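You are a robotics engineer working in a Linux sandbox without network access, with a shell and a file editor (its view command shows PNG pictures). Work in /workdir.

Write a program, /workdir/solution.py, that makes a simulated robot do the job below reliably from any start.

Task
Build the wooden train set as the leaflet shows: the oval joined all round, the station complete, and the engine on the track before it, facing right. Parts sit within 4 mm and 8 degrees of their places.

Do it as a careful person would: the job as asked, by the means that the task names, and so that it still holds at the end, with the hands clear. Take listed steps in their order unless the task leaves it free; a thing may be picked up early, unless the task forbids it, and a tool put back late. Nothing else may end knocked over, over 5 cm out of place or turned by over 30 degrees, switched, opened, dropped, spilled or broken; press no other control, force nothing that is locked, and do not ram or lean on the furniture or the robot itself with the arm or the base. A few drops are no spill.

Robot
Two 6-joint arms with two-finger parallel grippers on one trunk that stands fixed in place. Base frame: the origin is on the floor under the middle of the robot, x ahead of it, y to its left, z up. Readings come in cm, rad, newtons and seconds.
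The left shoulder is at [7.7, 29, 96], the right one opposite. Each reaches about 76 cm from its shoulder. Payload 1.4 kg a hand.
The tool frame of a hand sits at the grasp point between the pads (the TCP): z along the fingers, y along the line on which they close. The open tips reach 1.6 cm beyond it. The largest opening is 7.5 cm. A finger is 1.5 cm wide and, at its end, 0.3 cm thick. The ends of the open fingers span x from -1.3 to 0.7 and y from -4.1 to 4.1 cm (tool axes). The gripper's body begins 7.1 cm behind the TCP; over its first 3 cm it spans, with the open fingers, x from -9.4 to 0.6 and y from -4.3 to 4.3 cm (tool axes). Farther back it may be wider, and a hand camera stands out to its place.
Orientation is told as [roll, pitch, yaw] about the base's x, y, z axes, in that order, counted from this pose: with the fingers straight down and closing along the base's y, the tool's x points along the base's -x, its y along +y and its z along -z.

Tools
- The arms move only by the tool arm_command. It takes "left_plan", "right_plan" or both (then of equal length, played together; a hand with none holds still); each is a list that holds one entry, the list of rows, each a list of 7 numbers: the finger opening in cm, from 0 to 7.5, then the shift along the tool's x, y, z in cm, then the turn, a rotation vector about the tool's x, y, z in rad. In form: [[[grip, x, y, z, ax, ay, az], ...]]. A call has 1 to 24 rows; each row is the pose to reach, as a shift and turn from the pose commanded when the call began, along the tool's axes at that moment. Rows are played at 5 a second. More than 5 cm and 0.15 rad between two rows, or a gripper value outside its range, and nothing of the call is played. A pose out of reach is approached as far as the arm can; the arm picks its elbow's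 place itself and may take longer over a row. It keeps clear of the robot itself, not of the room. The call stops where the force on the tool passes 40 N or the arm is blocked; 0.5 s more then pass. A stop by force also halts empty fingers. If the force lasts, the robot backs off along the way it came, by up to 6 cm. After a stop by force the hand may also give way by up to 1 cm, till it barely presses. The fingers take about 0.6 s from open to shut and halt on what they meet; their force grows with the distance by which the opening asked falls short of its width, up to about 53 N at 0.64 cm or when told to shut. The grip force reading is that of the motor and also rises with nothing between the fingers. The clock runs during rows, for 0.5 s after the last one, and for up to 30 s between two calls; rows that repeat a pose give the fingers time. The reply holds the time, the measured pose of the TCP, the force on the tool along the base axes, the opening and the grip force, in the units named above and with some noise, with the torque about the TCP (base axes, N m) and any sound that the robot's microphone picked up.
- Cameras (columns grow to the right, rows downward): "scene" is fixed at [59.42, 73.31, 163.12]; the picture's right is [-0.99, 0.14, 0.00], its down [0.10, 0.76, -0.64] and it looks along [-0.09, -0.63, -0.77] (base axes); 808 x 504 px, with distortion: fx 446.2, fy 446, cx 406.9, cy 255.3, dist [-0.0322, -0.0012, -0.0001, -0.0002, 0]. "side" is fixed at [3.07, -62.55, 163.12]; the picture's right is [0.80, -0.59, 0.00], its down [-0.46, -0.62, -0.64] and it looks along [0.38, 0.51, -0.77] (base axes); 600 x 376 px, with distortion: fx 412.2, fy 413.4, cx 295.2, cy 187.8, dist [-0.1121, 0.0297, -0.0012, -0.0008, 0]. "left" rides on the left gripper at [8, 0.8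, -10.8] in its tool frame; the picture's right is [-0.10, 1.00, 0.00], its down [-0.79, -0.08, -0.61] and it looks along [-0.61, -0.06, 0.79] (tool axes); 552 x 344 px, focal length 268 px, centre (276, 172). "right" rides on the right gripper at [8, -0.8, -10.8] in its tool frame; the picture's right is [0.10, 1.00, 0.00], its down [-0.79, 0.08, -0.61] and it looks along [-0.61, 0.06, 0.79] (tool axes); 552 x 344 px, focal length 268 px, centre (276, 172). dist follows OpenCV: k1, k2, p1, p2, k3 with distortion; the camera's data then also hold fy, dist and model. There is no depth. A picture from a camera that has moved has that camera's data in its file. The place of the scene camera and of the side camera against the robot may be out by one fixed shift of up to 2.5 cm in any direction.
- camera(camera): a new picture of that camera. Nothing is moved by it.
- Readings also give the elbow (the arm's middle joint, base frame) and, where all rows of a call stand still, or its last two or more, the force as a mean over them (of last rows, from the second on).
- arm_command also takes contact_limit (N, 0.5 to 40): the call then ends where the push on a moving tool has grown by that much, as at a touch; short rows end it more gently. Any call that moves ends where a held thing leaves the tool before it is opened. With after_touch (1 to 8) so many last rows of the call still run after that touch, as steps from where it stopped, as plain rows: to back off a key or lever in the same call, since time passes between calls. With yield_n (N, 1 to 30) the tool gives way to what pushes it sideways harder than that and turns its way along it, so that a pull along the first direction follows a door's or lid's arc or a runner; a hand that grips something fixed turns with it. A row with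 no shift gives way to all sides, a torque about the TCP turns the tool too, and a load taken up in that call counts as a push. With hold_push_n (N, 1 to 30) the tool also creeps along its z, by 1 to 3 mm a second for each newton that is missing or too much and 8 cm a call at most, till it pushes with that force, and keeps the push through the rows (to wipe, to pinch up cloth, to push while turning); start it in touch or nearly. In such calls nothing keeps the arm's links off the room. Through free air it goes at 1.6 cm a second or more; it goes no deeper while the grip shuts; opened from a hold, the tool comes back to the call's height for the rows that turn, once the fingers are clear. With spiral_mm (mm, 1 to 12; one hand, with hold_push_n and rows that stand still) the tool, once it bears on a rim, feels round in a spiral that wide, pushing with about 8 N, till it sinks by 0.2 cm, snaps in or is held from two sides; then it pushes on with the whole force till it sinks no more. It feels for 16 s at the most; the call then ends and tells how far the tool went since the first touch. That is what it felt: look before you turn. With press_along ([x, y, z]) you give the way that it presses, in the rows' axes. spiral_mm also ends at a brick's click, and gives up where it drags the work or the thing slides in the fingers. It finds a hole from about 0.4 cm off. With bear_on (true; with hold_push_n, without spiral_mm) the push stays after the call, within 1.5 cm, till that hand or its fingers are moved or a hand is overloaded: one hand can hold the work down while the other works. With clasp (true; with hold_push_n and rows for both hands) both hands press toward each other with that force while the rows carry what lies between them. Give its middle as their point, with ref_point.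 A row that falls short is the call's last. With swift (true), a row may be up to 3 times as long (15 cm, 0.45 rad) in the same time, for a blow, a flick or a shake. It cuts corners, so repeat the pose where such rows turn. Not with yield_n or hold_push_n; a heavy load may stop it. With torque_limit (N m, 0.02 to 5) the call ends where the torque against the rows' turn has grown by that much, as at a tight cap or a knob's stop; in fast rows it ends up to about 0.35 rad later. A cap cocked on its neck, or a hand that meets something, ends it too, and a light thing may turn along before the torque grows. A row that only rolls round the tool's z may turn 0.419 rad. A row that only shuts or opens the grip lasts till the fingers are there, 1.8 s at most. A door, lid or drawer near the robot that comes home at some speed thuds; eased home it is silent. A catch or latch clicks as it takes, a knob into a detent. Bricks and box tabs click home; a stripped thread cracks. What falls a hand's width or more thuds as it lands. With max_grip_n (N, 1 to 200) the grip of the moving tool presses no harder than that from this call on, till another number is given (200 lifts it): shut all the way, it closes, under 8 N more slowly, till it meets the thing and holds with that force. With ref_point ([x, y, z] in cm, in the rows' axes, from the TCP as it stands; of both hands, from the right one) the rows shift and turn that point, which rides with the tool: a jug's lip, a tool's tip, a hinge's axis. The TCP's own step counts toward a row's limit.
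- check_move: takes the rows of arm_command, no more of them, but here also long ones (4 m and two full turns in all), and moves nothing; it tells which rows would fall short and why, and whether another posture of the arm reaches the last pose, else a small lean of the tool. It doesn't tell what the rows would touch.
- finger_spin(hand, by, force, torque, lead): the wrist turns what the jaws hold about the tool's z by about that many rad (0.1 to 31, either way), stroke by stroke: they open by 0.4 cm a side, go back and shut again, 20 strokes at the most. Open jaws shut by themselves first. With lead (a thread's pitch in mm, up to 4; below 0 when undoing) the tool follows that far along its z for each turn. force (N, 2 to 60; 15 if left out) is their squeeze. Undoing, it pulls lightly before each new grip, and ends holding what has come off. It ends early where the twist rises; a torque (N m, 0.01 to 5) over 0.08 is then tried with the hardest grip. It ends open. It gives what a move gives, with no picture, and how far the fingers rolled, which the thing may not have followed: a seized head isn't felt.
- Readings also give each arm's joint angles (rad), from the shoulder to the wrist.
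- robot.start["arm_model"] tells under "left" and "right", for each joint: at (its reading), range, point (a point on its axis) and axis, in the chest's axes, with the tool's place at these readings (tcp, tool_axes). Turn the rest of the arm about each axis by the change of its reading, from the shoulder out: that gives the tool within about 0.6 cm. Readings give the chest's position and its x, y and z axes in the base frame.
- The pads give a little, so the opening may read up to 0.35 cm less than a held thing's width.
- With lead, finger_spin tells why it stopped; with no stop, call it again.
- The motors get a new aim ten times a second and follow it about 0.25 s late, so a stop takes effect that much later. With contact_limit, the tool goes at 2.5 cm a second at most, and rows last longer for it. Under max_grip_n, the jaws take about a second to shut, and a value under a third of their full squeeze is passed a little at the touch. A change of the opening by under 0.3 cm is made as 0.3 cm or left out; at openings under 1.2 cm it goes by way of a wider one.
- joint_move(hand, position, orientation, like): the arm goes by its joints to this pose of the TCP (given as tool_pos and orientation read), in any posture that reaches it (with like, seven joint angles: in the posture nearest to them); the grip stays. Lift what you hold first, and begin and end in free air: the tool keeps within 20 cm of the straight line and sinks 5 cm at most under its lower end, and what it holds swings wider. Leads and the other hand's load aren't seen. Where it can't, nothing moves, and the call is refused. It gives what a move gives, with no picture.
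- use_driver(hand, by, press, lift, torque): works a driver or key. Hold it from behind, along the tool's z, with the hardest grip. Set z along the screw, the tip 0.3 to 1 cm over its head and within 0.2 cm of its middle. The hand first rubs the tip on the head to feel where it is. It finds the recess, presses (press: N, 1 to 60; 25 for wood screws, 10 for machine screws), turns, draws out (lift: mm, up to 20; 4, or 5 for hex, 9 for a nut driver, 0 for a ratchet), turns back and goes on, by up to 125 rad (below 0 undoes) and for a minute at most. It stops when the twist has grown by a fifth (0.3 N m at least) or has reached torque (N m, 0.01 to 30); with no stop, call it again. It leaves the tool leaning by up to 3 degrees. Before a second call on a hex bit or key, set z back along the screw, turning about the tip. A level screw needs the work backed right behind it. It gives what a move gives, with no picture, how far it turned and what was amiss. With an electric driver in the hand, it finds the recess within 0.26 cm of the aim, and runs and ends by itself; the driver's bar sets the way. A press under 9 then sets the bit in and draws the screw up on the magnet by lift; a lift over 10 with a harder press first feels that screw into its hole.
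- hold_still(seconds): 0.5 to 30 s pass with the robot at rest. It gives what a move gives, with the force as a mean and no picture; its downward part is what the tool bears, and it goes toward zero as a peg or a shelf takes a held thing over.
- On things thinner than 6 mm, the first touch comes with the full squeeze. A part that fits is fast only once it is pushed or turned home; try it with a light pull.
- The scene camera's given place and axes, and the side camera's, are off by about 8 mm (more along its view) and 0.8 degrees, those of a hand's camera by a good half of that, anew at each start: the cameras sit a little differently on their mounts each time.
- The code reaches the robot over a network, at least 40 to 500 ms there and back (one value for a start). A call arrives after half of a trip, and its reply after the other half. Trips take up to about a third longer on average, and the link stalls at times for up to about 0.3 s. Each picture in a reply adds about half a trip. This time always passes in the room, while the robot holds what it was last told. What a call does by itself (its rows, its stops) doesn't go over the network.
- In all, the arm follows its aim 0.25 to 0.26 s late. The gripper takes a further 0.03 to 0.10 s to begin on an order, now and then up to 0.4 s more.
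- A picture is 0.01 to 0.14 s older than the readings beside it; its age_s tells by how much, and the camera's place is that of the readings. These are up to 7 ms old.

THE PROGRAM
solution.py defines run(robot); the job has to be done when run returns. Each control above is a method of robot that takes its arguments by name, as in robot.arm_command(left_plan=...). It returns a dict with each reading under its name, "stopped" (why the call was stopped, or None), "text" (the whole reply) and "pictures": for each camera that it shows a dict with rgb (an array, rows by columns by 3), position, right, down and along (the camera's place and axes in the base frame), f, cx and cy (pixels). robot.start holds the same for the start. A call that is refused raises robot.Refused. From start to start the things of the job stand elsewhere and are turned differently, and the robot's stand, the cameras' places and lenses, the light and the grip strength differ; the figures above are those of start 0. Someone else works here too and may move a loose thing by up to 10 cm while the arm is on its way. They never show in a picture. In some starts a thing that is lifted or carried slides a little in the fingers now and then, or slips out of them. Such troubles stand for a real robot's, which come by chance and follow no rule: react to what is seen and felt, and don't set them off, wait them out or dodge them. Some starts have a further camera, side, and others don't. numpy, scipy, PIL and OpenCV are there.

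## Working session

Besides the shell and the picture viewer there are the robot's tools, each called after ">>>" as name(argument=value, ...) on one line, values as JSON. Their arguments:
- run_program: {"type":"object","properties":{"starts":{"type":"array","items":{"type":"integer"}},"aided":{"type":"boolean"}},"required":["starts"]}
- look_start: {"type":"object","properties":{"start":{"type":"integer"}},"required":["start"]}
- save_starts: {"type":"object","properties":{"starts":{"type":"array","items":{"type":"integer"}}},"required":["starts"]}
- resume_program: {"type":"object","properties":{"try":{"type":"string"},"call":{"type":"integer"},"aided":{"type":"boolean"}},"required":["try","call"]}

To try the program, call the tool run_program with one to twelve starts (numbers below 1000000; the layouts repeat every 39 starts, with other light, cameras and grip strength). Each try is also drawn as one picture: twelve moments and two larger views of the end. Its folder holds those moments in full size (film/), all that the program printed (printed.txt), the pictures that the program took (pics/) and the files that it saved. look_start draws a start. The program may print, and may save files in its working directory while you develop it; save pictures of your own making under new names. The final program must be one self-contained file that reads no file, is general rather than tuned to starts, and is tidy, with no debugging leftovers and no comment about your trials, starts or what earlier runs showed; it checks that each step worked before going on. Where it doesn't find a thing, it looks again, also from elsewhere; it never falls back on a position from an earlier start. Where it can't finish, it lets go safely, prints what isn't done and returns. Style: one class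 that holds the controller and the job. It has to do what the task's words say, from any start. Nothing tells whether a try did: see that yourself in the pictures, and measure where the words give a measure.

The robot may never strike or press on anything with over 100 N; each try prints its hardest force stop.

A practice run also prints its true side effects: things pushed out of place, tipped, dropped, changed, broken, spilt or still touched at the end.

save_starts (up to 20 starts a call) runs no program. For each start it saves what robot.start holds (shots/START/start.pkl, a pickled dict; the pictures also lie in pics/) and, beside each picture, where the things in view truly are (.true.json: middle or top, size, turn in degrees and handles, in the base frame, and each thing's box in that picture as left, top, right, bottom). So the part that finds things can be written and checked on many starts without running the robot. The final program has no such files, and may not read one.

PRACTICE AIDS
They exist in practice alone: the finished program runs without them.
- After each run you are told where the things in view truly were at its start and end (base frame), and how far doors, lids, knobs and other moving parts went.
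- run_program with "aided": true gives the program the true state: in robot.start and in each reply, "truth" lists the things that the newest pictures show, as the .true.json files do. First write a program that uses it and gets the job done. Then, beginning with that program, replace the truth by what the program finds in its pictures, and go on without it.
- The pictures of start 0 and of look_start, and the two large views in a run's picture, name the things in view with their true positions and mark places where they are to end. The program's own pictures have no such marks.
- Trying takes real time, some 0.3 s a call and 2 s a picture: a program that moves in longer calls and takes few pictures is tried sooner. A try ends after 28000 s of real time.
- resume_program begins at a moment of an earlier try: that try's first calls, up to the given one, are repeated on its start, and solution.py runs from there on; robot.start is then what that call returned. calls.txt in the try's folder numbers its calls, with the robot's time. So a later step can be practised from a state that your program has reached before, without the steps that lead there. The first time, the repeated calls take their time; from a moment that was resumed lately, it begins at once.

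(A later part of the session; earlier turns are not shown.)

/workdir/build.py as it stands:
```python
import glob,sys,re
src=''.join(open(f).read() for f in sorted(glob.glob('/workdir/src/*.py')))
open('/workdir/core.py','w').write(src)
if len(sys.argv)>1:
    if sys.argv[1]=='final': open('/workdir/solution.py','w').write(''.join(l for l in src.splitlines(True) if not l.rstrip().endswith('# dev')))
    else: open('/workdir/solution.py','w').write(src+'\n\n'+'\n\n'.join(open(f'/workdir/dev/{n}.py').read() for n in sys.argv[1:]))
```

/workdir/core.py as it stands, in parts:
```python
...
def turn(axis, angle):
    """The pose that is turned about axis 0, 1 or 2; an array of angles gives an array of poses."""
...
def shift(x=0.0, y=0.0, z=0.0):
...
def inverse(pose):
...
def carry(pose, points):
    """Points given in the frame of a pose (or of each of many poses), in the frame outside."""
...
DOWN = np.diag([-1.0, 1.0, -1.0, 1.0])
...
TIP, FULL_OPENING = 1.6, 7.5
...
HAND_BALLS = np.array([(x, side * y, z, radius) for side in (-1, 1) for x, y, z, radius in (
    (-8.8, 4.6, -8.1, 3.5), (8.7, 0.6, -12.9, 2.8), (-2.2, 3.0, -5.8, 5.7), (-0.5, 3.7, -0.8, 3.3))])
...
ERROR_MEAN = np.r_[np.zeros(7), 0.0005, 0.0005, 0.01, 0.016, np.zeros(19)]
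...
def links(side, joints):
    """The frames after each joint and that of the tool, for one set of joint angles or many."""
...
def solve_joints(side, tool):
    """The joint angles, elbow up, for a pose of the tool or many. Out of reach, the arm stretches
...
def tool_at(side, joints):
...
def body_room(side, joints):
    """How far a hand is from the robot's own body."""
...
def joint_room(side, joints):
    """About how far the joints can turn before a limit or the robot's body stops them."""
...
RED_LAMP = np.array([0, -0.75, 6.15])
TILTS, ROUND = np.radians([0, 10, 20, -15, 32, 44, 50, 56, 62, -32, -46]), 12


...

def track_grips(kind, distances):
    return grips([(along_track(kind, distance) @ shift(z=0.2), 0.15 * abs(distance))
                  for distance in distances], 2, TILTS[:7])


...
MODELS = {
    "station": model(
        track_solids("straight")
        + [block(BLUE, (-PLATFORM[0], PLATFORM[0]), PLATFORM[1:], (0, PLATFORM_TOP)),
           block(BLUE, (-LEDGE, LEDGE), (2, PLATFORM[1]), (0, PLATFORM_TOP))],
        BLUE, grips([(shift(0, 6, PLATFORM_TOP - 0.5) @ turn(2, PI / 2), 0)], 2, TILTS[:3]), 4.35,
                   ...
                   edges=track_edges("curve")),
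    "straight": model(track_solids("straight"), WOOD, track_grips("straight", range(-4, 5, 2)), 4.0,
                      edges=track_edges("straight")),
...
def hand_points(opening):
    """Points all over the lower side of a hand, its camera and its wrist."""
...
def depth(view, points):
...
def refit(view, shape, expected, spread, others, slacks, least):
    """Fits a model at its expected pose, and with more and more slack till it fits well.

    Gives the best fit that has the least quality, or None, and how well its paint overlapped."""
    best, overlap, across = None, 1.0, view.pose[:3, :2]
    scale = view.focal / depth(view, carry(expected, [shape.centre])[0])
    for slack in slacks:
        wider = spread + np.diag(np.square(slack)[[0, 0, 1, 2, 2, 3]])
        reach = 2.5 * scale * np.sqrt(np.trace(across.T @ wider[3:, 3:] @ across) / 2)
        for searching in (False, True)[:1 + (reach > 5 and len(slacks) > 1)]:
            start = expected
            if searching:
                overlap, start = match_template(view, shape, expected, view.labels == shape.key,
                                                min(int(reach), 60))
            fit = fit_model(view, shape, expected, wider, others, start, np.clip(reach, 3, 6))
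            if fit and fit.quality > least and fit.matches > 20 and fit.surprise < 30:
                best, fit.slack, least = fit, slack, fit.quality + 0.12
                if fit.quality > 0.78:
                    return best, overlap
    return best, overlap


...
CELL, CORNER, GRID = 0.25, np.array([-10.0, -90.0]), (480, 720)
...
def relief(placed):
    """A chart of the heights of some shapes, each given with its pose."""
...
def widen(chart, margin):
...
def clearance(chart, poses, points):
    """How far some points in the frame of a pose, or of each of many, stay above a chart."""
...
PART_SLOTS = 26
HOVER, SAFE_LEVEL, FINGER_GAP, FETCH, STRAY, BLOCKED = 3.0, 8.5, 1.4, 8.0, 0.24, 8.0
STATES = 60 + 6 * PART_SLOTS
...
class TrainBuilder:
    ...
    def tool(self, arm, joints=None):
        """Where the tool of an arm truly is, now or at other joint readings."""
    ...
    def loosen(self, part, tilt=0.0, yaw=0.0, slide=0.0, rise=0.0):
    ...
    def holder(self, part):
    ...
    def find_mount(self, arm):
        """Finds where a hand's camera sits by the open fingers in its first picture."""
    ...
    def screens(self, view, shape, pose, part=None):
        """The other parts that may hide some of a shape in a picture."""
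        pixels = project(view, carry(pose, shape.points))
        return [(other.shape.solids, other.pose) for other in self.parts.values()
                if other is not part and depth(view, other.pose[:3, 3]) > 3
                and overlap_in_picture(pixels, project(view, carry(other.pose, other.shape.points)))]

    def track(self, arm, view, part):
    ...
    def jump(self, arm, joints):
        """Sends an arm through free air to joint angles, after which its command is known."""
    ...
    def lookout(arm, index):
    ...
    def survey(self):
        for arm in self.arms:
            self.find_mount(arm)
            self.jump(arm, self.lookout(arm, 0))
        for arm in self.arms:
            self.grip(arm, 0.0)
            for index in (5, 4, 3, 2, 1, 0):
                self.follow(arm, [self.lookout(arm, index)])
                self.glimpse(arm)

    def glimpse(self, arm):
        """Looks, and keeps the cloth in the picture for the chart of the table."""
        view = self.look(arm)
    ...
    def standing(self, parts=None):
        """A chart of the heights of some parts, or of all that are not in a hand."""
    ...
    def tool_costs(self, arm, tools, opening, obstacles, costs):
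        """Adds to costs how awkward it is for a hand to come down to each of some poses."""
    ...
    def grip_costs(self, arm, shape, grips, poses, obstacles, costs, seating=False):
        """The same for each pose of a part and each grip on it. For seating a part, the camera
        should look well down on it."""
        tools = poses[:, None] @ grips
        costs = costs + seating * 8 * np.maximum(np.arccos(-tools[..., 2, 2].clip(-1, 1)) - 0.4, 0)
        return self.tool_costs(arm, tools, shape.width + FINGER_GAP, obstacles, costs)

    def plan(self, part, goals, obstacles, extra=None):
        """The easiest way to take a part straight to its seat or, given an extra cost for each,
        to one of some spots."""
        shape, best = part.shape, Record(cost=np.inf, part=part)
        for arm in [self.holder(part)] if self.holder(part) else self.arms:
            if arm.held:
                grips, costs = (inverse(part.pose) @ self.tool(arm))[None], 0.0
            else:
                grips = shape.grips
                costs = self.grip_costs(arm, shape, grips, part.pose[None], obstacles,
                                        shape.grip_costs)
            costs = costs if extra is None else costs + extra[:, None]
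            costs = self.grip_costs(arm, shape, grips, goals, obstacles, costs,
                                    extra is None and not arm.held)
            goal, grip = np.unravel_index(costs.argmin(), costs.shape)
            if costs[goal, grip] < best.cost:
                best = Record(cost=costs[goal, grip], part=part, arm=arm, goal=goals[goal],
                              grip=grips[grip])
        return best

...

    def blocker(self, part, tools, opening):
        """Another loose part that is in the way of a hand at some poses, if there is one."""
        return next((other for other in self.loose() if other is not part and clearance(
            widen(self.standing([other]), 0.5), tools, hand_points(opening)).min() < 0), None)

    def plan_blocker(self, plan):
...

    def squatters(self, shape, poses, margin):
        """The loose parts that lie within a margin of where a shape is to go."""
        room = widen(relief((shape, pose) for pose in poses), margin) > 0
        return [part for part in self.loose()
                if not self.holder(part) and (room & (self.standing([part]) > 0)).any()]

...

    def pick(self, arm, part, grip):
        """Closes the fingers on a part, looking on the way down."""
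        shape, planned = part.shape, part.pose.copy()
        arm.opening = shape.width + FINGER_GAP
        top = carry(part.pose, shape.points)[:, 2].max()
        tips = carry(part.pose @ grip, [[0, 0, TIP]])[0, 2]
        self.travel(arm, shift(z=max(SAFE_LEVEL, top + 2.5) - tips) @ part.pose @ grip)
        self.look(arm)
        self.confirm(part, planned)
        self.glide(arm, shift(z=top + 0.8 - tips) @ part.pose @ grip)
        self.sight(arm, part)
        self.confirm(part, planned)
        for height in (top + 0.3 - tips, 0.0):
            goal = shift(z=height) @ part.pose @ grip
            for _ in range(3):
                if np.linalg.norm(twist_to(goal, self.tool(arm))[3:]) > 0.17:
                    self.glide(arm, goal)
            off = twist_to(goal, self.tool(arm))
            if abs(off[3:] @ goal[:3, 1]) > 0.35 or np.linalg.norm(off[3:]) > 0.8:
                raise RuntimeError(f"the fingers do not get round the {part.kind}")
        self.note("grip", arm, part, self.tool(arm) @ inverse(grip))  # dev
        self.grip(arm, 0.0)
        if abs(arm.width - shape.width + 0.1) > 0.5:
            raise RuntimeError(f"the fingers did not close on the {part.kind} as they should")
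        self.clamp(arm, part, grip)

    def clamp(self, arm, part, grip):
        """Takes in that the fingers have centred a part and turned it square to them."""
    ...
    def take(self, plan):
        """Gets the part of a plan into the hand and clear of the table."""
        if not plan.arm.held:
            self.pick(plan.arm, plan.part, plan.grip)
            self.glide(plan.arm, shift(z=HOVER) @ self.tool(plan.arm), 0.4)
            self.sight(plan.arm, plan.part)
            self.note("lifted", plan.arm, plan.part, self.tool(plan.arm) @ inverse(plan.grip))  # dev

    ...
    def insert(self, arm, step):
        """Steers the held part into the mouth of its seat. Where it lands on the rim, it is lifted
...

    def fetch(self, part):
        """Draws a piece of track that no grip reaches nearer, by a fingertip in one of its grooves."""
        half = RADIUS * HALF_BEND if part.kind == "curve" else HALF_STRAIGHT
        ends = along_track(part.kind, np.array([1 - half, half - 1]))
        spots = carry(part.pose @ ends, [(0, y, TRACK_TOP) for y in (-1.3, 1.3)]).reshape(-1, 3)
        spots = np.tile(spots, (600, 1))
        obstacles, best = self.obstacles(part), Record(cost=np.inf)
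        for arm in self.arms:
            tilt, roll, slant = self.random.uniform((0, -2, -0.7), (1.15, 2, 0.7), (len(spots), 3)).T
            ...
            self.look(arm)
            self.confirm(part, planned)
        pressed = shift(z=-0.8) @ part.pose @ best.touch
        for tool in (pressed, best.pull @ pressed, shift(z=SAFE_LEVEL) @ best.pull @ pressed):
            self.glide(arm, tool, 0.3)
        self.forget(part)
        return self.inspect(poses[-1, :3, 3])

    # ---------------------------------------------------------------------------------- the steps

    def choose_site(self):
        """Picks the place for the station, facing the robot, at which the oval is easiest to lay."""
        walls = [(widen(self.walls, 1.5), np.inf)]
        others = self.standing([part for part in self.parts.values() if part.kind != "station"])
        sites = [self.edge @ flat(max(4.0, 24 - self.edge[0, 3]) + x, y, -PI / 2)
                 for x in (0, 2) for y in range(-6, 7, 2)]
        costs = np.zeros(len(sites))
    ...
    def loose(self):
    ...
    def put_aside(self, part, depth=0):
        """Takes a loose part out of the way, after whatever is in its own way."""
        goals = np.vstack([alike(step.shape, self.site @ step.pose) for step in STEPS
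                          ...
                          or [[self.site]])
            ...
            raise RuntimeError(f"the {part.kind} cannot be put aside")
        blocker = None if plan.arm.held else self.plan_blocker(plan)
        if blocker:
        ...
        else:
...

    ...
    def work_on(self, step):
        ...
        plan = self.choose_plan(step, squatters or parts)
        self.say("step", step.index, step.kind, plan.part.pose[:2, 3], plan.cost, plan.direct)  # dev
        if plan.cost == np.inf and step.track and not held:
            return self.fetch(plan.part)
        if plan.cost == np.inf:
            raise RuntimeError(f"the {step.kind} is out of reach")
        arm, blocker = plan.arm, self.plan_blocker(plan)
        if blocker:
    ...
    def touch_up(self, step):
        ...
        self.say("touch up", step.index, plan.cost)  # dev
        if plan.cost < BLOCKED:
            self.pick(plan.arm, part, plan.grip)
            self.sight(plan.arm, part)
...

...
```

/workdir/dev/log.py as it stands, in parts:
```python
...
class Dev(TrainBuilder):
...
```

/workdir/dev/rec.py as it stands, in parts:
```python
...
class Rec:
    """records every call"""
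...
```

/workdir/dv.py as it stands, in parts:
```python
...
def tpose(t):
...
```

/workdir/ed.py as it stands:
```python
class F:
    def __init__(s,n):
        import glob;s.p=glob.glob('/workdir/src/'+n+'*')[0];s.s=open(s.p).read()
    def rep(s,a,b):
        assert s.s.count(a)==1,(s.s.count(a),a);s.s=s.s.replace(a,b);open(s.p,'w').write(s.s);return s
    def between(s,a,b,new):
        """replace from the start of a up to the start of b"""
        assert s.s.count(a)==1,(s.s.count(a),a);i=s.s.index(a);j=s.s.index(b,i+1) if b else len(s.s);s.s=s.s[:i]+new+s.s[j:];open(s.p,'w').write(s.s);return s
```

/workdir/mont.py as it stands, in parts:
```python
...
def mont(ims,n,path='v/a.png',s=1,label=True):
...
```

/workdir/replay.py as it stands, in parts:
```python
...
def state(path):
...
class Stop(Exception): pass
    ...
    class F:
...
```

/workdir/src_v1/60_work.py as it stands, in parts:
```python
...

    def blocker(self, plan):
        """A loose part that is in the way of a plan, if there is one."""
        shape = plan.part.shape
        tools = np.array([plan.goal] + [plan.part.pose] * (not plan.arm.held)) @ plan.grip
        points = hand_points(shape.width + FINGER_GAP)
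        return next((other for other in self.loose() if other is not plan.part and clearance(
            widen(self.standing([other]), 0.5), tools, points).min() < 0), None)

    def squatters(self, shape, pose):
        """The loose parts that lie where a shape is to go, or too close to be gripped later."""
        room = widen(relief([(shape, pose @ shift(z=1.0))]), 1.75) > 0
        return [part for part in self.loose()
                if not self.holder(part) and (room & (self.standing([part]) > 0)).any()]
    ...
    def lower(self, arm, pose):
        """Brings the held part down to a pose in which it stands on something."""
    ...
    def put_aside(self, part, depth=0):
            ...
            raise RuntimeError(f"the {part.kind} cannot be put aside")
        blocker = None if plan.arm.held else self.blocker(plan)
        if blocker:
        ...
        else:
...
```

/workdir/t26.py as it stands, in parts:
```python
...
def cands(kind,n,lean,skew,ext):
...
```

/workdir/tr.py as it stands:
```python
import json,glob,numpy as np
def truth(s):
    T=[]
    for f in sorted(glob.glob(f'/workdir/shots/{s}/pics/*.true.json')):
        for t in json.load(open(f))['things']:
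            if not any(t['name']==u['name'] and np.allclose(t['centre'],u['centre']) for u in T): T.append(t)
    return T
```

View /workdir/v/a.png

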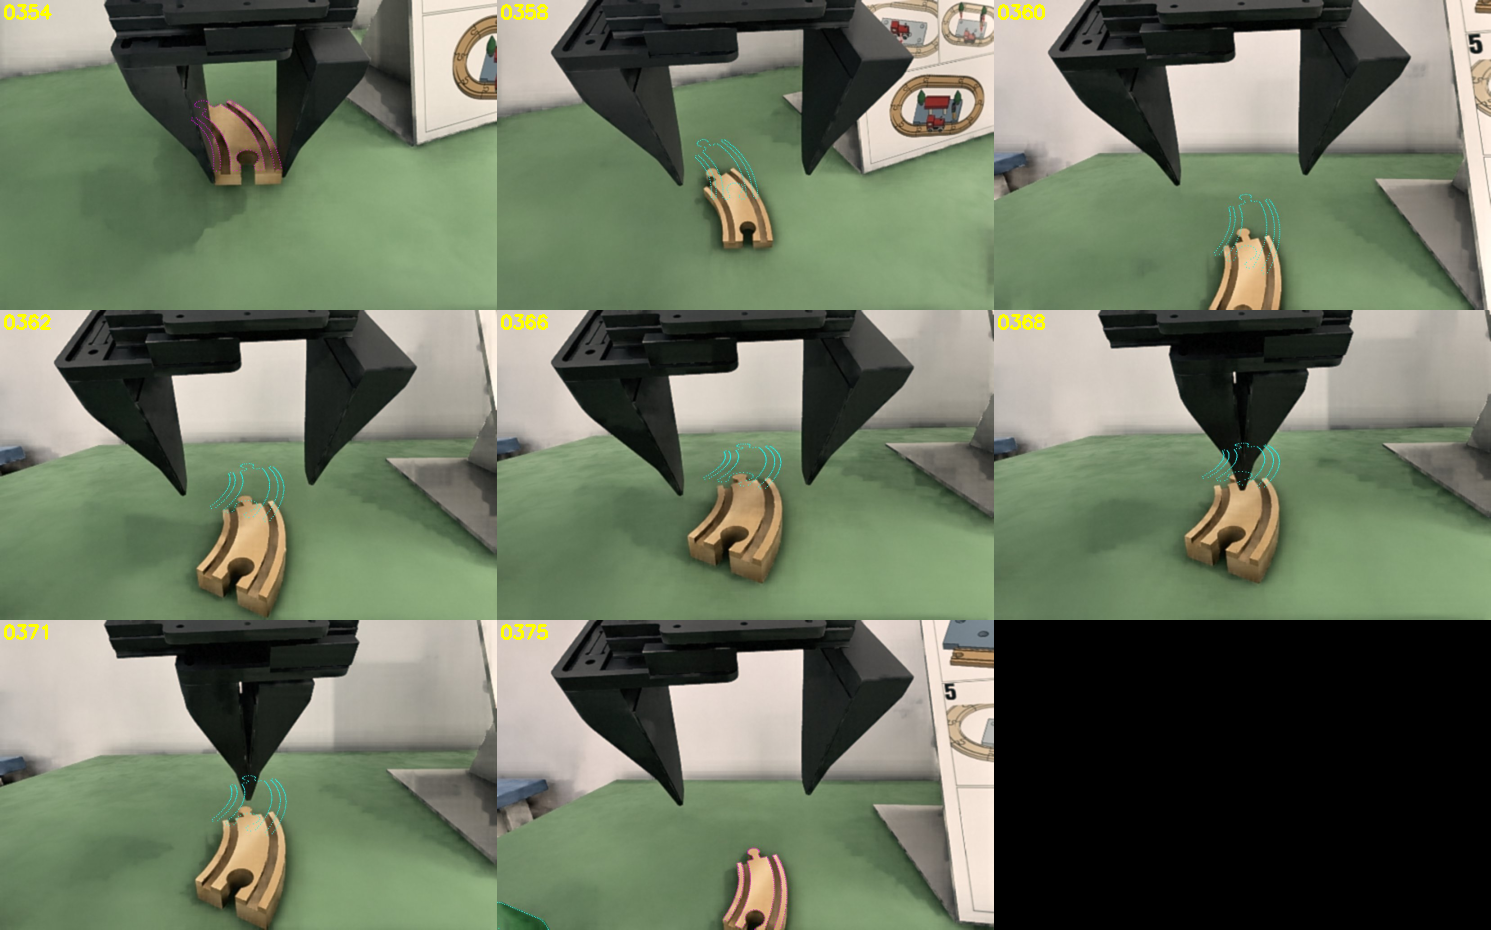

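```bash
cd /workdir && python3 - <<'E'
from ed import F
f=F('50')
f.rep("""                if other is not part and depth(view, other.pose[:3, 3]) > 3
""","""                if other is not part and depth(view, other.pose[:3, 3]) > 3
                and (other.missed < self.looks or self.holder(other))
""")
f.rep("HOVER, SAFE_LEVEL, FINGER_GAP, FETCH, STRAY, BLOCKED = 3.0, 8.5, 1.4, 8.0, 0.24, 8.0",
"HOVER, SAFE_LEVEL, STRAY, BLOCKED = 3.0, 8.5, 0.24, 8.0")
f=F('30')
f.rep("""def track_grips(kind, distances):""",'''def swing(grip, skew):
    """How a part turns when fingers close on it that come askew of a grip, or of each of many."""
    tips = shift(*carry(grip, [[0, 0, TIP]])[..., 0, :].T)
    return tips @ turn(2, skew) @ inverse(tips)


def opening_for(shape, skew=0.0):
    return min(shape.width + 1.4 + 3.5 * abs(skew), FULL_OPENING)


def track_grips(kind, distances):''')
f.rep("TILTS, ROUND = np.radians([0, 10, 20, -15, 32, 44, 50, 56, 62, -32, -46]), 12",
"TILTS, ROUND = np.radians([0, 10, 20, -15, 32, 44, 50, 56, 62, -32, -46]), 12\nSKEWS = (0.0, -0.35, 0.35, -0.65, 0.65)")
f.rep('track_grips("straight", range(-4, 5, 2)), 4.0,','track_grips("straight", range(-6, 7, 2)), 4.0,')
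f=F('60')
f.rep("return self.tool_costs(arm, tools, shape.width + FINGER_GAP, obstacles, costs)",'''return self.tool_costs(arm, tools, opening_for(shape), obstacles, costs)

    def pick_costs(self, arm, part, obstacles):
        """The cost of each grip on a part where it lies, for each skew that the fingers may have."""
        shape, itself = part.shape, [(widen(self.standing([part]), 0.25), np.inf)]
        table = [self.grip_costs(arm, shape, shape.grips, part.pose[None], obstacles,
                                 shape.grip_costs)[0]]
        for skew in SKEWS[1:] if shape.folds < ROUND else ():
            poses = part.pose @ swing(shape.grips, skew)
            costs = shape.grip_costs + 1.5 + 2 * abs(skew)
            for chart, price in obstacles:
                costs = costs + np.where(clearance(chart, poses, shape.sole) < -0.1, price, 0)
            table.append(self.tool_costs(arm, poses @ shape.grips, opening_for(shape, skew),
                                         obstacles + itself, costs))
        return np.array(table)''')
f.between("            if arm.held:\n                grips, costs = (inverse","        return best\n\n    def plan_stopover",'''            if arm.held:
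                grips, table = (inverse(part.pose) @ self.tool(arm))[None], np.zeros((1, 1))
            else:
                grips, table = shape.grips, self.pick_costs(arm, part, obstacles)
            costs = table.min(0) if extra is None else table.min(0) + extra[:, None]
            costs = self.grip_costs(arm, shape, grips, goals, obstacles, costs,
                                    extra is None and not arm.held)
            goal, grip = np.unravel_index(costs.argmin(), costs.shape)
            if costs[goal, grip] < best.cost:
                best = Record(cost=costs[goal, grip], part=part, arm=arm, goal=goals[goal],
                              grip=grips[grip], skew=SKEWS[table[:, grip].argmin()])
''')
f.between("    def blocker(self","    def squatters",'''    def blocker(self, plan):
        """Another loose part that is in the way of a plan, if there is one."""
        part, swung = plan.part, plan.part.pose @ swing(plan.grip, plan.skew)
        points = [carry(plan.goal @ plan.grip, hand_points(opening_for(part.shape)))]
        if not plan.arm.held:
            points.append(carry(swung @ plan.grip, hand_points(opening_for(part.shape, plan.skew))))
        if plan.skew:
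            points.append(carry(swung, part.shape.sole) + [0, 0, 0.1])
        return next((other for other in self.loose() if other is not part and clearance(
            widen(self.standing([other]), 0.5), np.eye(4), np.vstack(points)) < 0), None)

''')
f.rep('''    def pick(self, arm, part, grip):
        """Closes the fingers on a part, looking on the way down."""
        shape, planned = part.shape, part.pose.copy()
        arm.opening = shape.width + FINGER_GAP
''','''    def pick(self, plan):
        """Closes the fingers on the part of a plan, looking on the way down."""
        arm, part, shape, planned = plan.arm, plan.part, plan.part.shape, plan.part.pose.copy()
        grip, arm.opening = swing(plan.grip, plan.skew) @ plan.grip, opening_for(shape, plan.skew)
''')
f.rep('''        self.grip(arm, 0.0)
        if abs(arm.width - shape.width + 0.1) > 0.5:
            raise RuntimeError(f"the fingers did not close on the {part.kind} as they should")
        self.clamp(arm, part, grip)
''','''        self.grip(arm, 0.0)
        if abs(arm.width - shape.width + 0.1) > 0.5:
            raise RuntimeError(f"the fingers did not close on the {part.kind} as they should")
        part.pose = part.pose @ swing(plan.grip, plan.skew)
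        self.loosen(part, slide=abs(plan.skew))
        self.clamp(arm, part, plan.grip)
''')
f.rep("self.pick(plan.arm, plan.part, plan.grip)","self.pick(plan)")
f.between("    def fetch(self, part):","    # ---------------------------------------------------------------------------------- the steps","")
f.rep("blocker = None if plan.arm.held else self.plan_blocker(plan)","blocker = None if plan.arm.held else self.blocker(plan)")
f.rep("""        if plan.cost == np.inf and step.track and not held:
            return self.fetch(plan.part)
""","")
f.rep("arm, blocker = plan.arm, self.plan_blocker(plan)","arm, blocker = plan.arm, self.blocker(plan)")
f.rep("""        if plan.cost < BLOCKED:
            self.pick(plan.arm, part, plan.grip)""","""        if plan.cost < BLOCKED and not plan.skew:
            self.pick(plan)""")
f.rep("plan.cost, plan.direct)  # dev","plan.cost, plan.direct, getattr(plan, 'skew', ''))  # dev")
E
grep -n FINGER_GAP src/*; python3 build.py rec log main; cat > t27.py <<'E'
# pick costs for the true start poses, alone on the table
from replay import *
b=state('runs/024_start4/S0293.pkl');b.parts={}
for a in b.arms: a.errors[:]=ERROR_MEAN;a.snags=[]
for s in range(39):
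    out=[]
    for t in truth(s):
        k,P=tpose(t);p=Record(shape=MODELS[k],pose=P)
        T=np.min([b.pick_costs(a,p,[(np.zeros(GRID),np.inf)]) for a in b.arms],(0,2))
        if T[0]>3.5: out.append('%s (%.0f,%.0f) %s'%(k,*P[:2,3],T.round(1)))
    if out: print(s,*out)
E
python3 t27.py
```

```text
0 tree (80,45) [inf]
4 curve (63,39) [4.7 4.5 inf 5.  7.9] curve (21,36) [inf inf inf inf inf]
5 curve (18,-22) [inf inf inf inf inf]
6 curve (72,39) [inf inf 5.3 inf 6.6]
10 curve (22,-12) [inf 4.1 4.5 4.7 4.9]
13 curve (77,-12) [inf inf inf inf inf]
20 curve (61,41) [4.7 inf 4.4 inf 4.8]
22 curve (66,-13) [inf 4.9 inf 5.2 inf]
26 curve (66,23) [inf inf 6.3 5.4 6.2]
27 curve (64,48) [inf 6.1 inf 5.3 inf]
31 curve (19,41) [inf 5.1 inf inf inf]
33 curve (64,38) [inf 5.3 5.  5.8 5.4]
36 straight (21,-30) [inf inf 5.3 inf 5.1]
```

```bash
cd /workdir && cat >> t26.py <<'E'
print()
for s,k,P in cases:
    if (s,round(P[0,3])) not in ((4,20),(4,21),(5,18),(31,19),(36,21),(36,22)): continue
    m=MODELS[k];ch=widen(relief([(m,P)]),.25)
    T,par=cands(k,40000,0,.7,1.2);T=P@T;ok=clearance(ch,T,hand_points(7.5))>0
    for sd in (1,-1):
        q=solve_joints(sd,T);r=np.where(ok,np.minimum(joint_room(sd,q),joint_room(sd,solve_joints(sd,shift(z=3)@T))),-9)
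        for i in np.argsort(-r)[:3]: print(s,sd,r[i].round(2),par[i].round(2),q[i].round(2),body_room(sd,q[i]).round(1))
E
python3 t26.py | tail -26; python3 - <<'E'
import cv2,sys
sys.path.insert(0,'/workdir')
from mont import *
import glob
ims=[cv2.imread(f'/workdir/shots/{s}/pics/000_scene.png')[:,:,::-1] for s in (5,13)]
mont([i[40:400,100:700] for i in ims],2,s=1.25)
E
```

```text
1 roof [61.2 55.2] 104.0 -0.01 0.34 0.73 0.52 0.72 

4 1 0.13 [-2.71 -0.57 -0.77  0.  ] [-0.62  0.97  1.83  1.11  1.5   0.07] 2.1
4 1 0.13 [-2.7  -0.57 -0.74  0.  ] [-0.61  0.94  1.86  1.08  1.5   0.08] 2.1
4 1 0.12 [-2.64 -0.55 -0.71  0.  ] [-0.62  0.92  1.88  1.05  1.5   0.09] 1.9
4 -1 0.01 [2.56 0.3  0.88 0.  ] [ 1.21  1.45  0.5   0.54  0.92 -0.68] 0.2
4 -1 -0.0 [2.47 0.29 0.86 0.  ] [ 1.21  1.46  0.48  0.56  0.95 -0.66] -0.1
4 -1 -0.01 [2.31 0.39 0.88 0.  ] [ 1.2   1.49  0.41  0.63  0.88 -0.75] 0.1
5 1 -0.0 [-2.54 -0.56 -0.72  0.  ] [1.03 1.16 1.23 0.68 0.85 1.67] -0.1
5 1 -0.0 [-2.55 -0.54 -0.76  0.  ] [1.02 1.17 1.25 0.65 0.81 1.68] -0.1
5 1 -0.01 [-2.61 -0.51 -0.8   0.  ] [1.01 1.15 1.3  0.58 0.78 1.72] -0.1
5 -1 -0.0 [-2.54 -0.56 -0.72  0.  ] [0.66 0.91 1.92 1.04 1.55 0.03] -0.1
5 -1 -0.0 [-2.55 -0.54 -0.76  0.  ] [0.66 0.95 1.87 1.08 1.55 0.02] -0.1
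5 -1 -0.01 [-2.61 -0.51 -0.8   0.  ] [0.68 0.98 1.84 1.12 1.56 0.01] -0.1
31 1 0.19 [-2.71 -0.51 -0.76  0.  ] [-0.91  1.    1.73  1.16  1.51  0.07] 3.1
31 1 0.19 [-2.72 -0.52 -0.68  0.  ] [-0.9   0.93  1.81  1.08  1.51  0.07] 3.0
31 1 0.19 [-2.7 -0.5 -0.7  0. ] [-0.91  0.94  1.8   1.1   1.51  0.08] 3.0
31 -1 -0.13 [ 2.64  0.27 -0.73  0.  ] [1.17 1.55 0.41 0.82 0.92 2.12] -2.1
31 -1 -0.13 [ 2.64  0.29 -0.75  0.  ] [1.17 1.56 0.41 0.81 0.89 2.1 ] -2.1
31 -1 -0.13 [ 2.73  0.25 -0.67  0.  ] [1.18 1.54 0.41 0.86 0.97 2.12] -2.1
36 1 0.06 [ 2.38 -0.65  0.86  0.  ] [ 1.19  1.43  0.53  0.56  0.94 -0.69] 1.0
36 1 0.06 [ 2.15 -0.62  0.88  0.  ] [ 1.19  1.35  0.71  0.43  0.93 -0.66] 0.9
36 1 0.06 [ 2.23 -0.65  0.84  0.  ] [ 1.2   1.43  0.52  0.58  0.95 -0.7 ] 0.9
36 -1 0.19 [ 5.9   0.69 -0.76  0.  ] [-0.55  0.95  1.86  1.08  1.42  0.16] 3.1
36 -1 0.19 [ 4.93  0.7  -0.75  0.  ] [-0.52  0.93  1.9   1.05  1.41  0.17] 3.0
36 -1 0.18 [ 5.81  0.68 -0.64  0.  ] [-0.54  0.84  1.98  0.96  1.43  0.18] 3.0
```

View /workdir/v/a.png

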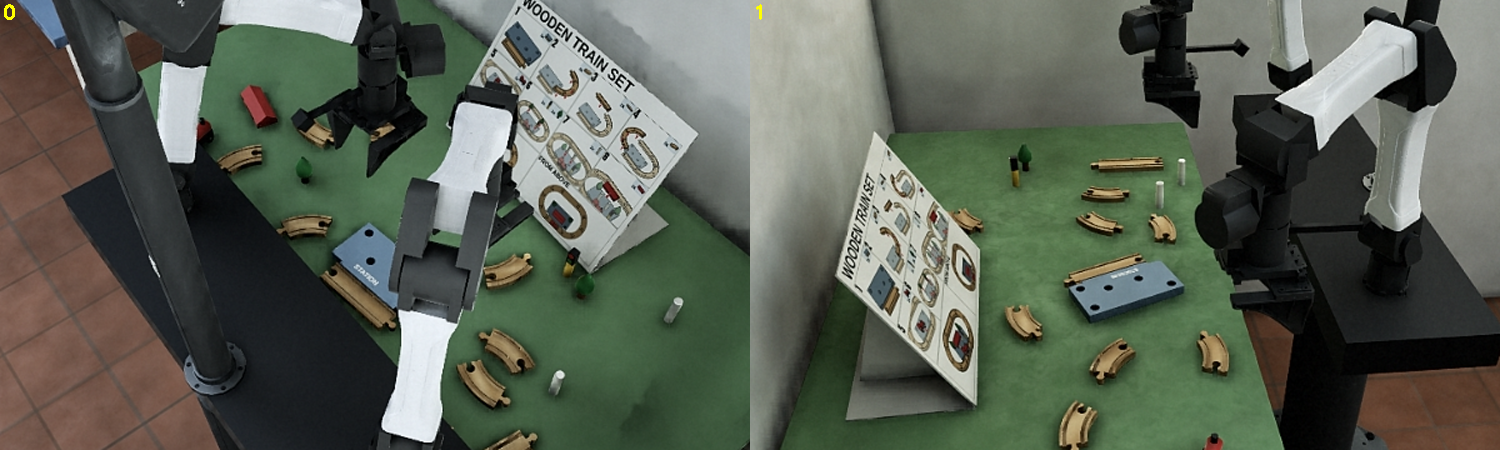

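```bash
cd /workdir && ls dev; grep -l check_move dev/* *.py | head; cat > dev/exp.py <<'E'
def run(robot):
    b=Dev(Rec(robot));cv2.setNumThreads(1)
    for arm in b.arms: b.find_mount(arm);b.jump(arm,b.lookout(arm,0))
    arm=b.arms[1]
    start=shift(32,-22,8)@turn(1,.5)@DOWN
    b.jump(arm,solve_joints(-1,start))
    first=True
    for op in (7.5,2.0):
      b.grip(arm,op)
      for yaw,tilt in ((0,-.75),(0,-.4),(.6,-.75),(.6,-.4),(1.2,-.4),(1.57,0)):
        lo,hi=8.,28.
        for _ in range(6):
            x=(lo+hi)/2
            T=shift(x,-18,.5)@turn(2,yaw)@turn(1,-tilt)@DOWN@shift(z=-TIP)
            rows=[inverse(tool_at(-1,arm.aim))@shift(k,0,0)@T for k in (6,0)]
            plan=[[op,*r[:3,3],*Rotation.from_matrix(r[:3,:3]).as_rotvec()] for r in rows]
            r=robot.check_move(right_plan=[plan])
            bad='short' in r['text'] and 'no row' not in r['text'].lower()
            if first: print(r['text'][:300]);
            if bad: lo=x;why=r['text']
            else: hi=x
        first=False
        xs=np.arange(8,28,.1);room=body_room(-1,solve_joints(-1,shift(xs,-18,.5)@turn(2,yaw)@turn(1,-tilt)@DOWN@shift(z=-TIP)))
        print(op,yaw,tilt,'limit',hi,'model',xs[room>0].min().round(1))
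E
python3 build.py rec log exp
```

```text
e1.py
e2.py
e3.py
exp.py
log.py
main.py
rec.py
survey.py
dev/e3.py
```

>>> run_program(starts=[5])

```text
start 5: the program ran to its end; ended at 28 s after 77 calls; force stops 0; side effects: none; picture: runs/026_start5/film.png
truly, at the start (base frame, cm): toy station middle [27.8, 3.3, 74.9], turned -84.0 degrees; curved track middle [46.6, -9.3, 74.6], turned -11.0 degrees; curved track middle [35.6, -20.5, 74.6], turned 94.0 degrees; curved track middle [28.7, -22.7, 74.6], turned -92.0 degrees; curved track middle [18.1, -22.6, 74.6], turned -98.0 degrees; straight track middle [21.2, -33.0, 74.6], turned -8.0 degrees; curved track middle [51.3, 28.9, 74.6], turned -14.0 degrees; curved track middle [39.3, 38.0, 74.6], turned -85.0 degrees; curved track middle [24.4, 20.2, 74.6], turned 147.0 degrees; curved track middle [23.8, 40.6, 74.6], turned 169.0 degrees; toy engine middle [19.9, 49.4, 76.6], turned 17.0 degrees; roof post middle [61.4, -32.8, 77.0], turned 86.0 degrees; roof post middle [36.8, -30.2, 77.0], turned -65.0 degrees; toy signal middle [54.5, -15.8, 77.5], turned -85.0 degrees; toy tree middle [30.9, 29.2, 77.3], turned 59.0 degrees; toy tree middle [53.2, -20.5, 77.3], turned -100.0 degrees
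truly, at the end (base frame, cm): toy station middle [27.8, 3.3, 74.9], turned -84.0 degrees; curved track middle [46.6, -9.3, 74.6], turned -11.0 degrees; curved track middle [35.6, -20.5, 74.6], turned 94.0 degrees; curved track middle [28.7, -22.7, 74.6], turned -92.0 degrees; curved track middle [18.1, -22.6, 74.6], turned -98.0 degrees; straight track middle [21.2, -33.0, 74.6], turned -8.0 degrees; curved track middle [51.3, 28.9, 74.6], turned -14.0 degrees; curved track middle [39.3, 38.0, 74.6], turned -85.0 degrees; curved track middle [24.4, 20.2, 74.6], turned 147.0 degrees; curved track middle [23.8, 40.6, 74.6], turned 169.0 degrees; toy engine middle [19.9, 49.4, 76.6], turned 17.0 degrees; roof post middle [61.4, -32.8, 77.0], turned 86.0 degrees; roof post middle [36.8, -30.2, 77.0], turned -65.0 degrees; toy signal middle [54.5, -15.8, 77.5], turned -85.0 degrees; toy tree middle [30.9, 29.2, 77.3], turned 59.0 degrees; toy tree middle [53.2, -20.5, 77.3], turned -100.0 degrees
every row is in reach
every row is in reach
right hand would fall short: row 2 (row 2: the arm would meet the robot's body; short by 2.4 cm and 0.0 rad; no clear posture reaches the last pose from here; it does with the tool turned by [-0.279, 0.367, 0.244] rad about the base axes)
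right hand would fall short: row 2 (row 2: the arm would meet the robot's body; short by 1.1 cm and 0.0 rad; no clear posture reaches the last pose from here; it does with the tool turned by [-0.14, 0.192, 0.122] rad about the base axes)
right hand would fall short: row 2 (row 2: the arm would meet the robot's body; short by 0.4 cm and 0.0 rad; no clear posture reaches the last pose from here; it does with the tool turned by [-0.14, 0.192, 0.122] rad about the base axes)
every row is in reach
7.5 0 -0.75 limit 12.6875 model 15.8
7.5 0 -0.4 limit 14.875 model 16.5
7.5 0.6 -0.75 limit 16.4375 model 18.3
7.5 0.6 -0.4 limit 18.3125 model 18.8
7.5 1.2 -0.4 limit 21.4375 model 21.3
7.5 1.57 0 limit 22.6875 model 23.2
2.0 0 -0.75 limit 12.6875 model 15.8
2.0 0 -0.4 limit 14.875 model 16.5
2.0 0.6 -0.75 limit 14.875 model 18.3
2.0 0.6 -0.4 limit 16.75 model 18.8
2.0 1.2 -0.4 limit 18.9375 model 21.3
2.0 1.57 0 limit 20.5 model 23.2
```

```bash
cd /workdir && python3 - <<'E'
from dv import *
import core
M=[(0,-.75,12.7),(0,-.4,14.9),(.6,-.75,16.4),(.6,-.4,18.3),(1.2,-.4,21.4),(1.57,0,22.7)]
def room(side,joints,zb):
    frames = links(side, joints)
    c = carry(frames[6], HAND_BALLS[:, :3])
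    lo=np.array([-15,-41.5,zb]);hi=np.array([14.5,41.5,11.4])
    trunk=np.linalg.norm(c-np.clip(c,lo,hi),axis=-1)
    return (trunk - HAND_BALLS[:, 3]).min(-1)
for zb in (0,4,5,5.4,6,7):
    out=[]
    for yaw,tilt,l in M:
        xs=np.arange(8,28,.1);r=room(-1,solve_joints(-1,shift(xs,-18,.5)@turn(2,yaw)@turn(1,-tilt)@DOWN@shift(z=-TIP)),zb)
        out.append(round(xs[r<=0].max()-l,1))
    print(zb,out)
E
```

```text
0 [np.float64(3.0), np.float64(1.5), np.float64(1.8), np.float64(0.4), np.float64(-0.2), np.float64(0.4)]
4 [np.float64(2.3), np.float64(1.1), np.float64(1.0), np.float64(-0.0), np.float64(-0.2), np.float64(0.4)]
5 [np.float64(0.9), np.float64(0.3), np.float64(-0.1), np.float64(-0.5), np.float64(-0.2), np.float64(0.4)]
5.4 [np.float64(0.7), np.float64(0.3), np.float64(-0.1), np.float64(-0.5), np.float64(-0.2), np.float64(0.4)]
6 [np.float64(0.6), np.float64(0.3), np.float64(-0.3), np.float64(-0.5), np.float64(-0.2), np.float64(0.4)]
7 [np.float64(0.2), np.float64(0.3), np.float64(-0.7), np.float64(-0.5), np.float64(-0.3), np.float64(0.4)]
```

```bash
cd /workdir && python3 - <<'E'
from ed import F
f=F('20')
f.rep("""# The robot keeps its hands off its trunk, a box with this corner, and off a ball at each shoulder.
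# For that a hand counts as some balls: x, y, z and radius.
TRUNK, SHOULDER_RADIUS = np.array([14.5, 41.5, 11.4]), 4.0""","""# The robot keeps its hands off its trunk, a slab between these corners, and off a ball at each
# shoulder. For that a hand counts as some balls: x, y, z and radius.
TRUNK, SHOULDER_RADIUS = ((-14.5, -41.5, 5.0), (14.5, 41.5, 11.4)), 4.0""")
f.rep("np.linalg.norm(np.maximum(np.where([0, 1, 0], abs(centres), centres) - TRUNK, 0), axis=-1)","np.linalg.norm(centres - centres.clip(*TRUNK), axis=-1)")
f=F('30')
f.rep("TILTS, ROUND = np.radians([0, 10, 20, -15, 32, 44, 50, 56, 62, -32, -46]), 12","TILTS, ROUND = np.radians([0, 10, 20, -15, 32, -32, 44, -46, 50, 56, 62]), 12")
f.rep("2, TILTS[:7])","2, TILTS[:9])")
f.rep('track_grips("straight", range(-6, 7, 2)), 4.0,','track_grips("straight", range(-5, 6, 2)), 4.0,')
E
python3 build.py rec log main; python3 t27.py
```

```text
0 tree (80,45) [inf]
4 curve (63,39) [4.7 4.5 inf 5.  7.9] curve (21,36) [inf 6.  6.3 inf inf]
5 curve (18,-22) [inf inf inf inf inf]
6 curve (72,39) [inf inf 5.3 inf 6.6]
10 curve (22,-12) [inf 4.1 4.5 4.7 4.9]
13 curve (77,-12) [inf inf inf inf inf]
20 curve (61,41) [4.7 inf 4.4 inf 4.8]
22 curve (66,-13) [inf 4.9 inf 5.2 inf]
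26 curve (66,23) [inf inf 6.3 5.4 6.2]
27 curve (64,48) [inf 6.1 inf 5.3 inf]
31 curve (19,41) [inf 4.8 inf inf inf]
33 curve (64,38) [inf 5.3 5.  5.8 5.4]
36 straight (21,-30) [inf inf 5.3 6.9 4.9]
```

```bash
cd /workdir && cat > t28.py <<'E'
from replay import *
s=5
t=[t for t in truth(s) if abs(t['centre'][0]-18.1)<.2][0];k,P=tpose(t);m=MODELS[k]
it=widen(relief([(m,P)]),.25)
for skew in (0,-.35,.35,-.65,.65,-.8,.8):
    T=P@swing(m.grips,skew)@m.grips
    own=clearance(it,T,hand_points(opening_for(m,skew)))
    for sd in (1,-1):
        r0=joint_room(sd,solve_joints(sd,T));r3=joint_room(sd,solve_joints(sd,shift(z=3)@T));r8=joint_room(sd,solve_joints(sd,shift(z=8.5)@T))
        i=np.minimum(r0,r3).argmax();print(skew,sd,i,'site',i//18-2,'tilt',np.degrees(TILTS[i%9]).round(),r0[i].round(2),r3[i].round(2),r8[i].round(2),own[i].round(2))
E
python3 t28.py
```

```text
0 1 8 site -2 tilt 50.0 -0.21 -0.21 -0.16 0.06
0 -1 16 site -2 tilt -46.0 -0.15 -0.16 -0.15 0.08
-0.35 1 16 site -2 tilt -46.0 -0.05 -0.07 -0.07 0.08
-0.35 -1 16 site -2 tilt -46.0 0.01 -0.07 -0.07 0.08
0.35 1 1 site -2 tilt 10.0 -0.3 -0.3 -0.2 0.17
0.35 -1 79 site 2 tilt -46.0 -0.15 -0.16 -0.16 0.08
-0.65 1 16 site -2 tilt -46.0 0.08 0.01 0.01 -0.23
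-0.65 -1 16 site -2 tilt -46.0 0.08 0.01 0.01 -0.23
0.65 1 1 site -2 tilt 10.0 -0.28 -0.28 -0.18 0.17
0.65 -1 79 site 2 tilt -46.0 -0.01 -0.09 -0.09 -0.23
-0.8 1 16 site -2 tilt -46.0 0.11 0.05 0.05 -0.94
-0.8 -1 16 site -2 tilt -46.0 0.11 0.05 0.05 -0.94
0.8 1 1 site -2 tilt 10.0 -0.26 -0.26 -0.17 0.05
0.8 -1 79 site 2 tilt -46.0 0.04 -0.05 -0.05 -0.58
```

```bash
cd /workdir && python3 t26.py | tail -24 | head -12; python3 - <<'E'
from replay import *
s=5
t=[t for t in truth(s) if abs(t['centre'][0]-18.1)<.2][0];k,P=tpose(t);m=MODELS[k]
it=widen(relief([(m,P)]),.25)
for d in (-2.5,-3,-3.3):
  G,_=track_grips('curve',[d])
  for skew in (-.35,-.5,-.65):
    T=P@swing(G,skew)@G
    own=clearance(it,T,hand_points(opening_for(m,skew)))
    sd=-1
    r0=joint_room(sd,solve_joints(sd,T));r3=joint_room(sd,solve_joints(sd,shift(z=3)@T));r8=joint_room(sd,solve_joints(sd,shift(z=8.5)@T))
    for i in np.argsort(-np.minimum(r0,r3))[:2]:print(d,skew,sd,i,'tilt',np.degrees(TILTS[i%9]).round(),r0[i].round(2),r3[i].round(2),r8[i].round(2),own[i].round(2))
E
```

```text
4 1 0.12 [-2.67 -0.55 -0.76  0.  ] [-0.62  0.96  1.84  1.1   1.49  0.08] 2.8
4 1 0.12 [-2.71 -0.5  -0.78  0.  ] [-0.65  0.98  1.82  1.12  1.48  0.1 ] 2.7
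4 1 0.12 [-2.67 -0.52 -0.71  0.  ] [-0.63  0.92  1.88  1.05  1.49  0.1 ] 2.7
4 -1 -0.01 [2.42 0.28 0.87 0.  ] [ 1.21  1.44  0.52  0.52  0.95 -0.65] -0.1
4 -1 -0.01 [2.41 0.29 0.86 0.  ] [ 1.22  1.45  0.49  0.55  0.95 -0.65] -0.1
4 -1 -0.01 [2.72 0.41 0.86 0.  ] [ 1.2   1.48  0.41  0.71  0.86 -0.83] 0.2
5 1 -0.01 [-2.67 -0.57  0.88  0.  ] [ 1.11  1.07  1.23  0.69  0.7  -1.37] 0.1
5 1 -0.01 [-2.69 -0.62  0.81  0.  ] [ 1.12  1.09  1.15  0.8   0.76 -1.43] -0.2
5 1 -0.02 [-2.71 -0.46 -0.75  0.  ] [1.02 1.11 1.36 0.53 0.83 1.77] 1.0
5 -1 -0.02 [-2.71 -0.46 -0.75  0.  ] [ 0.7   0.94  1.88  1.07  1.57 -0.  ] 1.0
5 -1 -0.02 [-2.51 -0.51 -0.67  0.  ] [0.68 0.85 1.97 0.98 1.56 0.01] 0.9
5 -1 -0.02 [-2.61 -0.52 -0.56  0.  ] [0.67 0.75 2.07 0.88 1.56 0.02] 0.8
-2.5 -0.35 -1 16 tilt -46.0 0.04 -0.05 -0.05 0.08
-2.5 -0.35 -1 14 tilt -32.0 -0.01 -0.06 -0.06 0.25
-2.5 -0.5 -1 16 tilt -46.0 0.07 -0.01 -0.01 0.08
-2.5 -0.5 -1 14 tilt -32.0 0.04 -0.02 -0.02 0.25
-2.5 -0.65 -1 16 tilt -46.0 0.1 0.03 0.03 -0.23
-2.5 -0.65 -1 14 tilt -32.0 0.07 0.01 0.01 -0.43
-3 -0.35 -1 16 tilt -46.0 0.06 -0.02 -0.02 0.08
-3 -0.35 -1 14 tilt -32.0 0.03 -0.04 -0.04 0.25
-3 -0.5 -1 16 tilt -46.0 0.09 0.02 0.02 0.08
-3 -0.5 -1 14 tilt -32.0 0.06 -0.0 -0.0 0.25
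-3 -0.65 -1 16 tilt -46.0 0.12 0.06 0.06 -0.23
-3 -0.65 -1 14 tilt -32.0 0.09 0.04 0.04 -0.43
-3.3 -0.35 -1 16 tilt -46.0 0.07 -0.01 -0.01 0.08
-3.3 -0.35 -1 14 tilt -32.0 0.04 -0.02 -0.02 0.25
-3.3 -0.5 -1 16 tilt -46.0 0.1 0.03 0.03 0.08
-3.3 -0.5 -1 14 tilt -32.0 0.07 0.01 0.01 0.25
-3.3 -0.65 -1 16 tilt -46.0 0.13 0.07 0.07 -0.23
-3.3 -0.65 -1 14 tilt -32.0 0.1 0.05 0.05 -0.43
```

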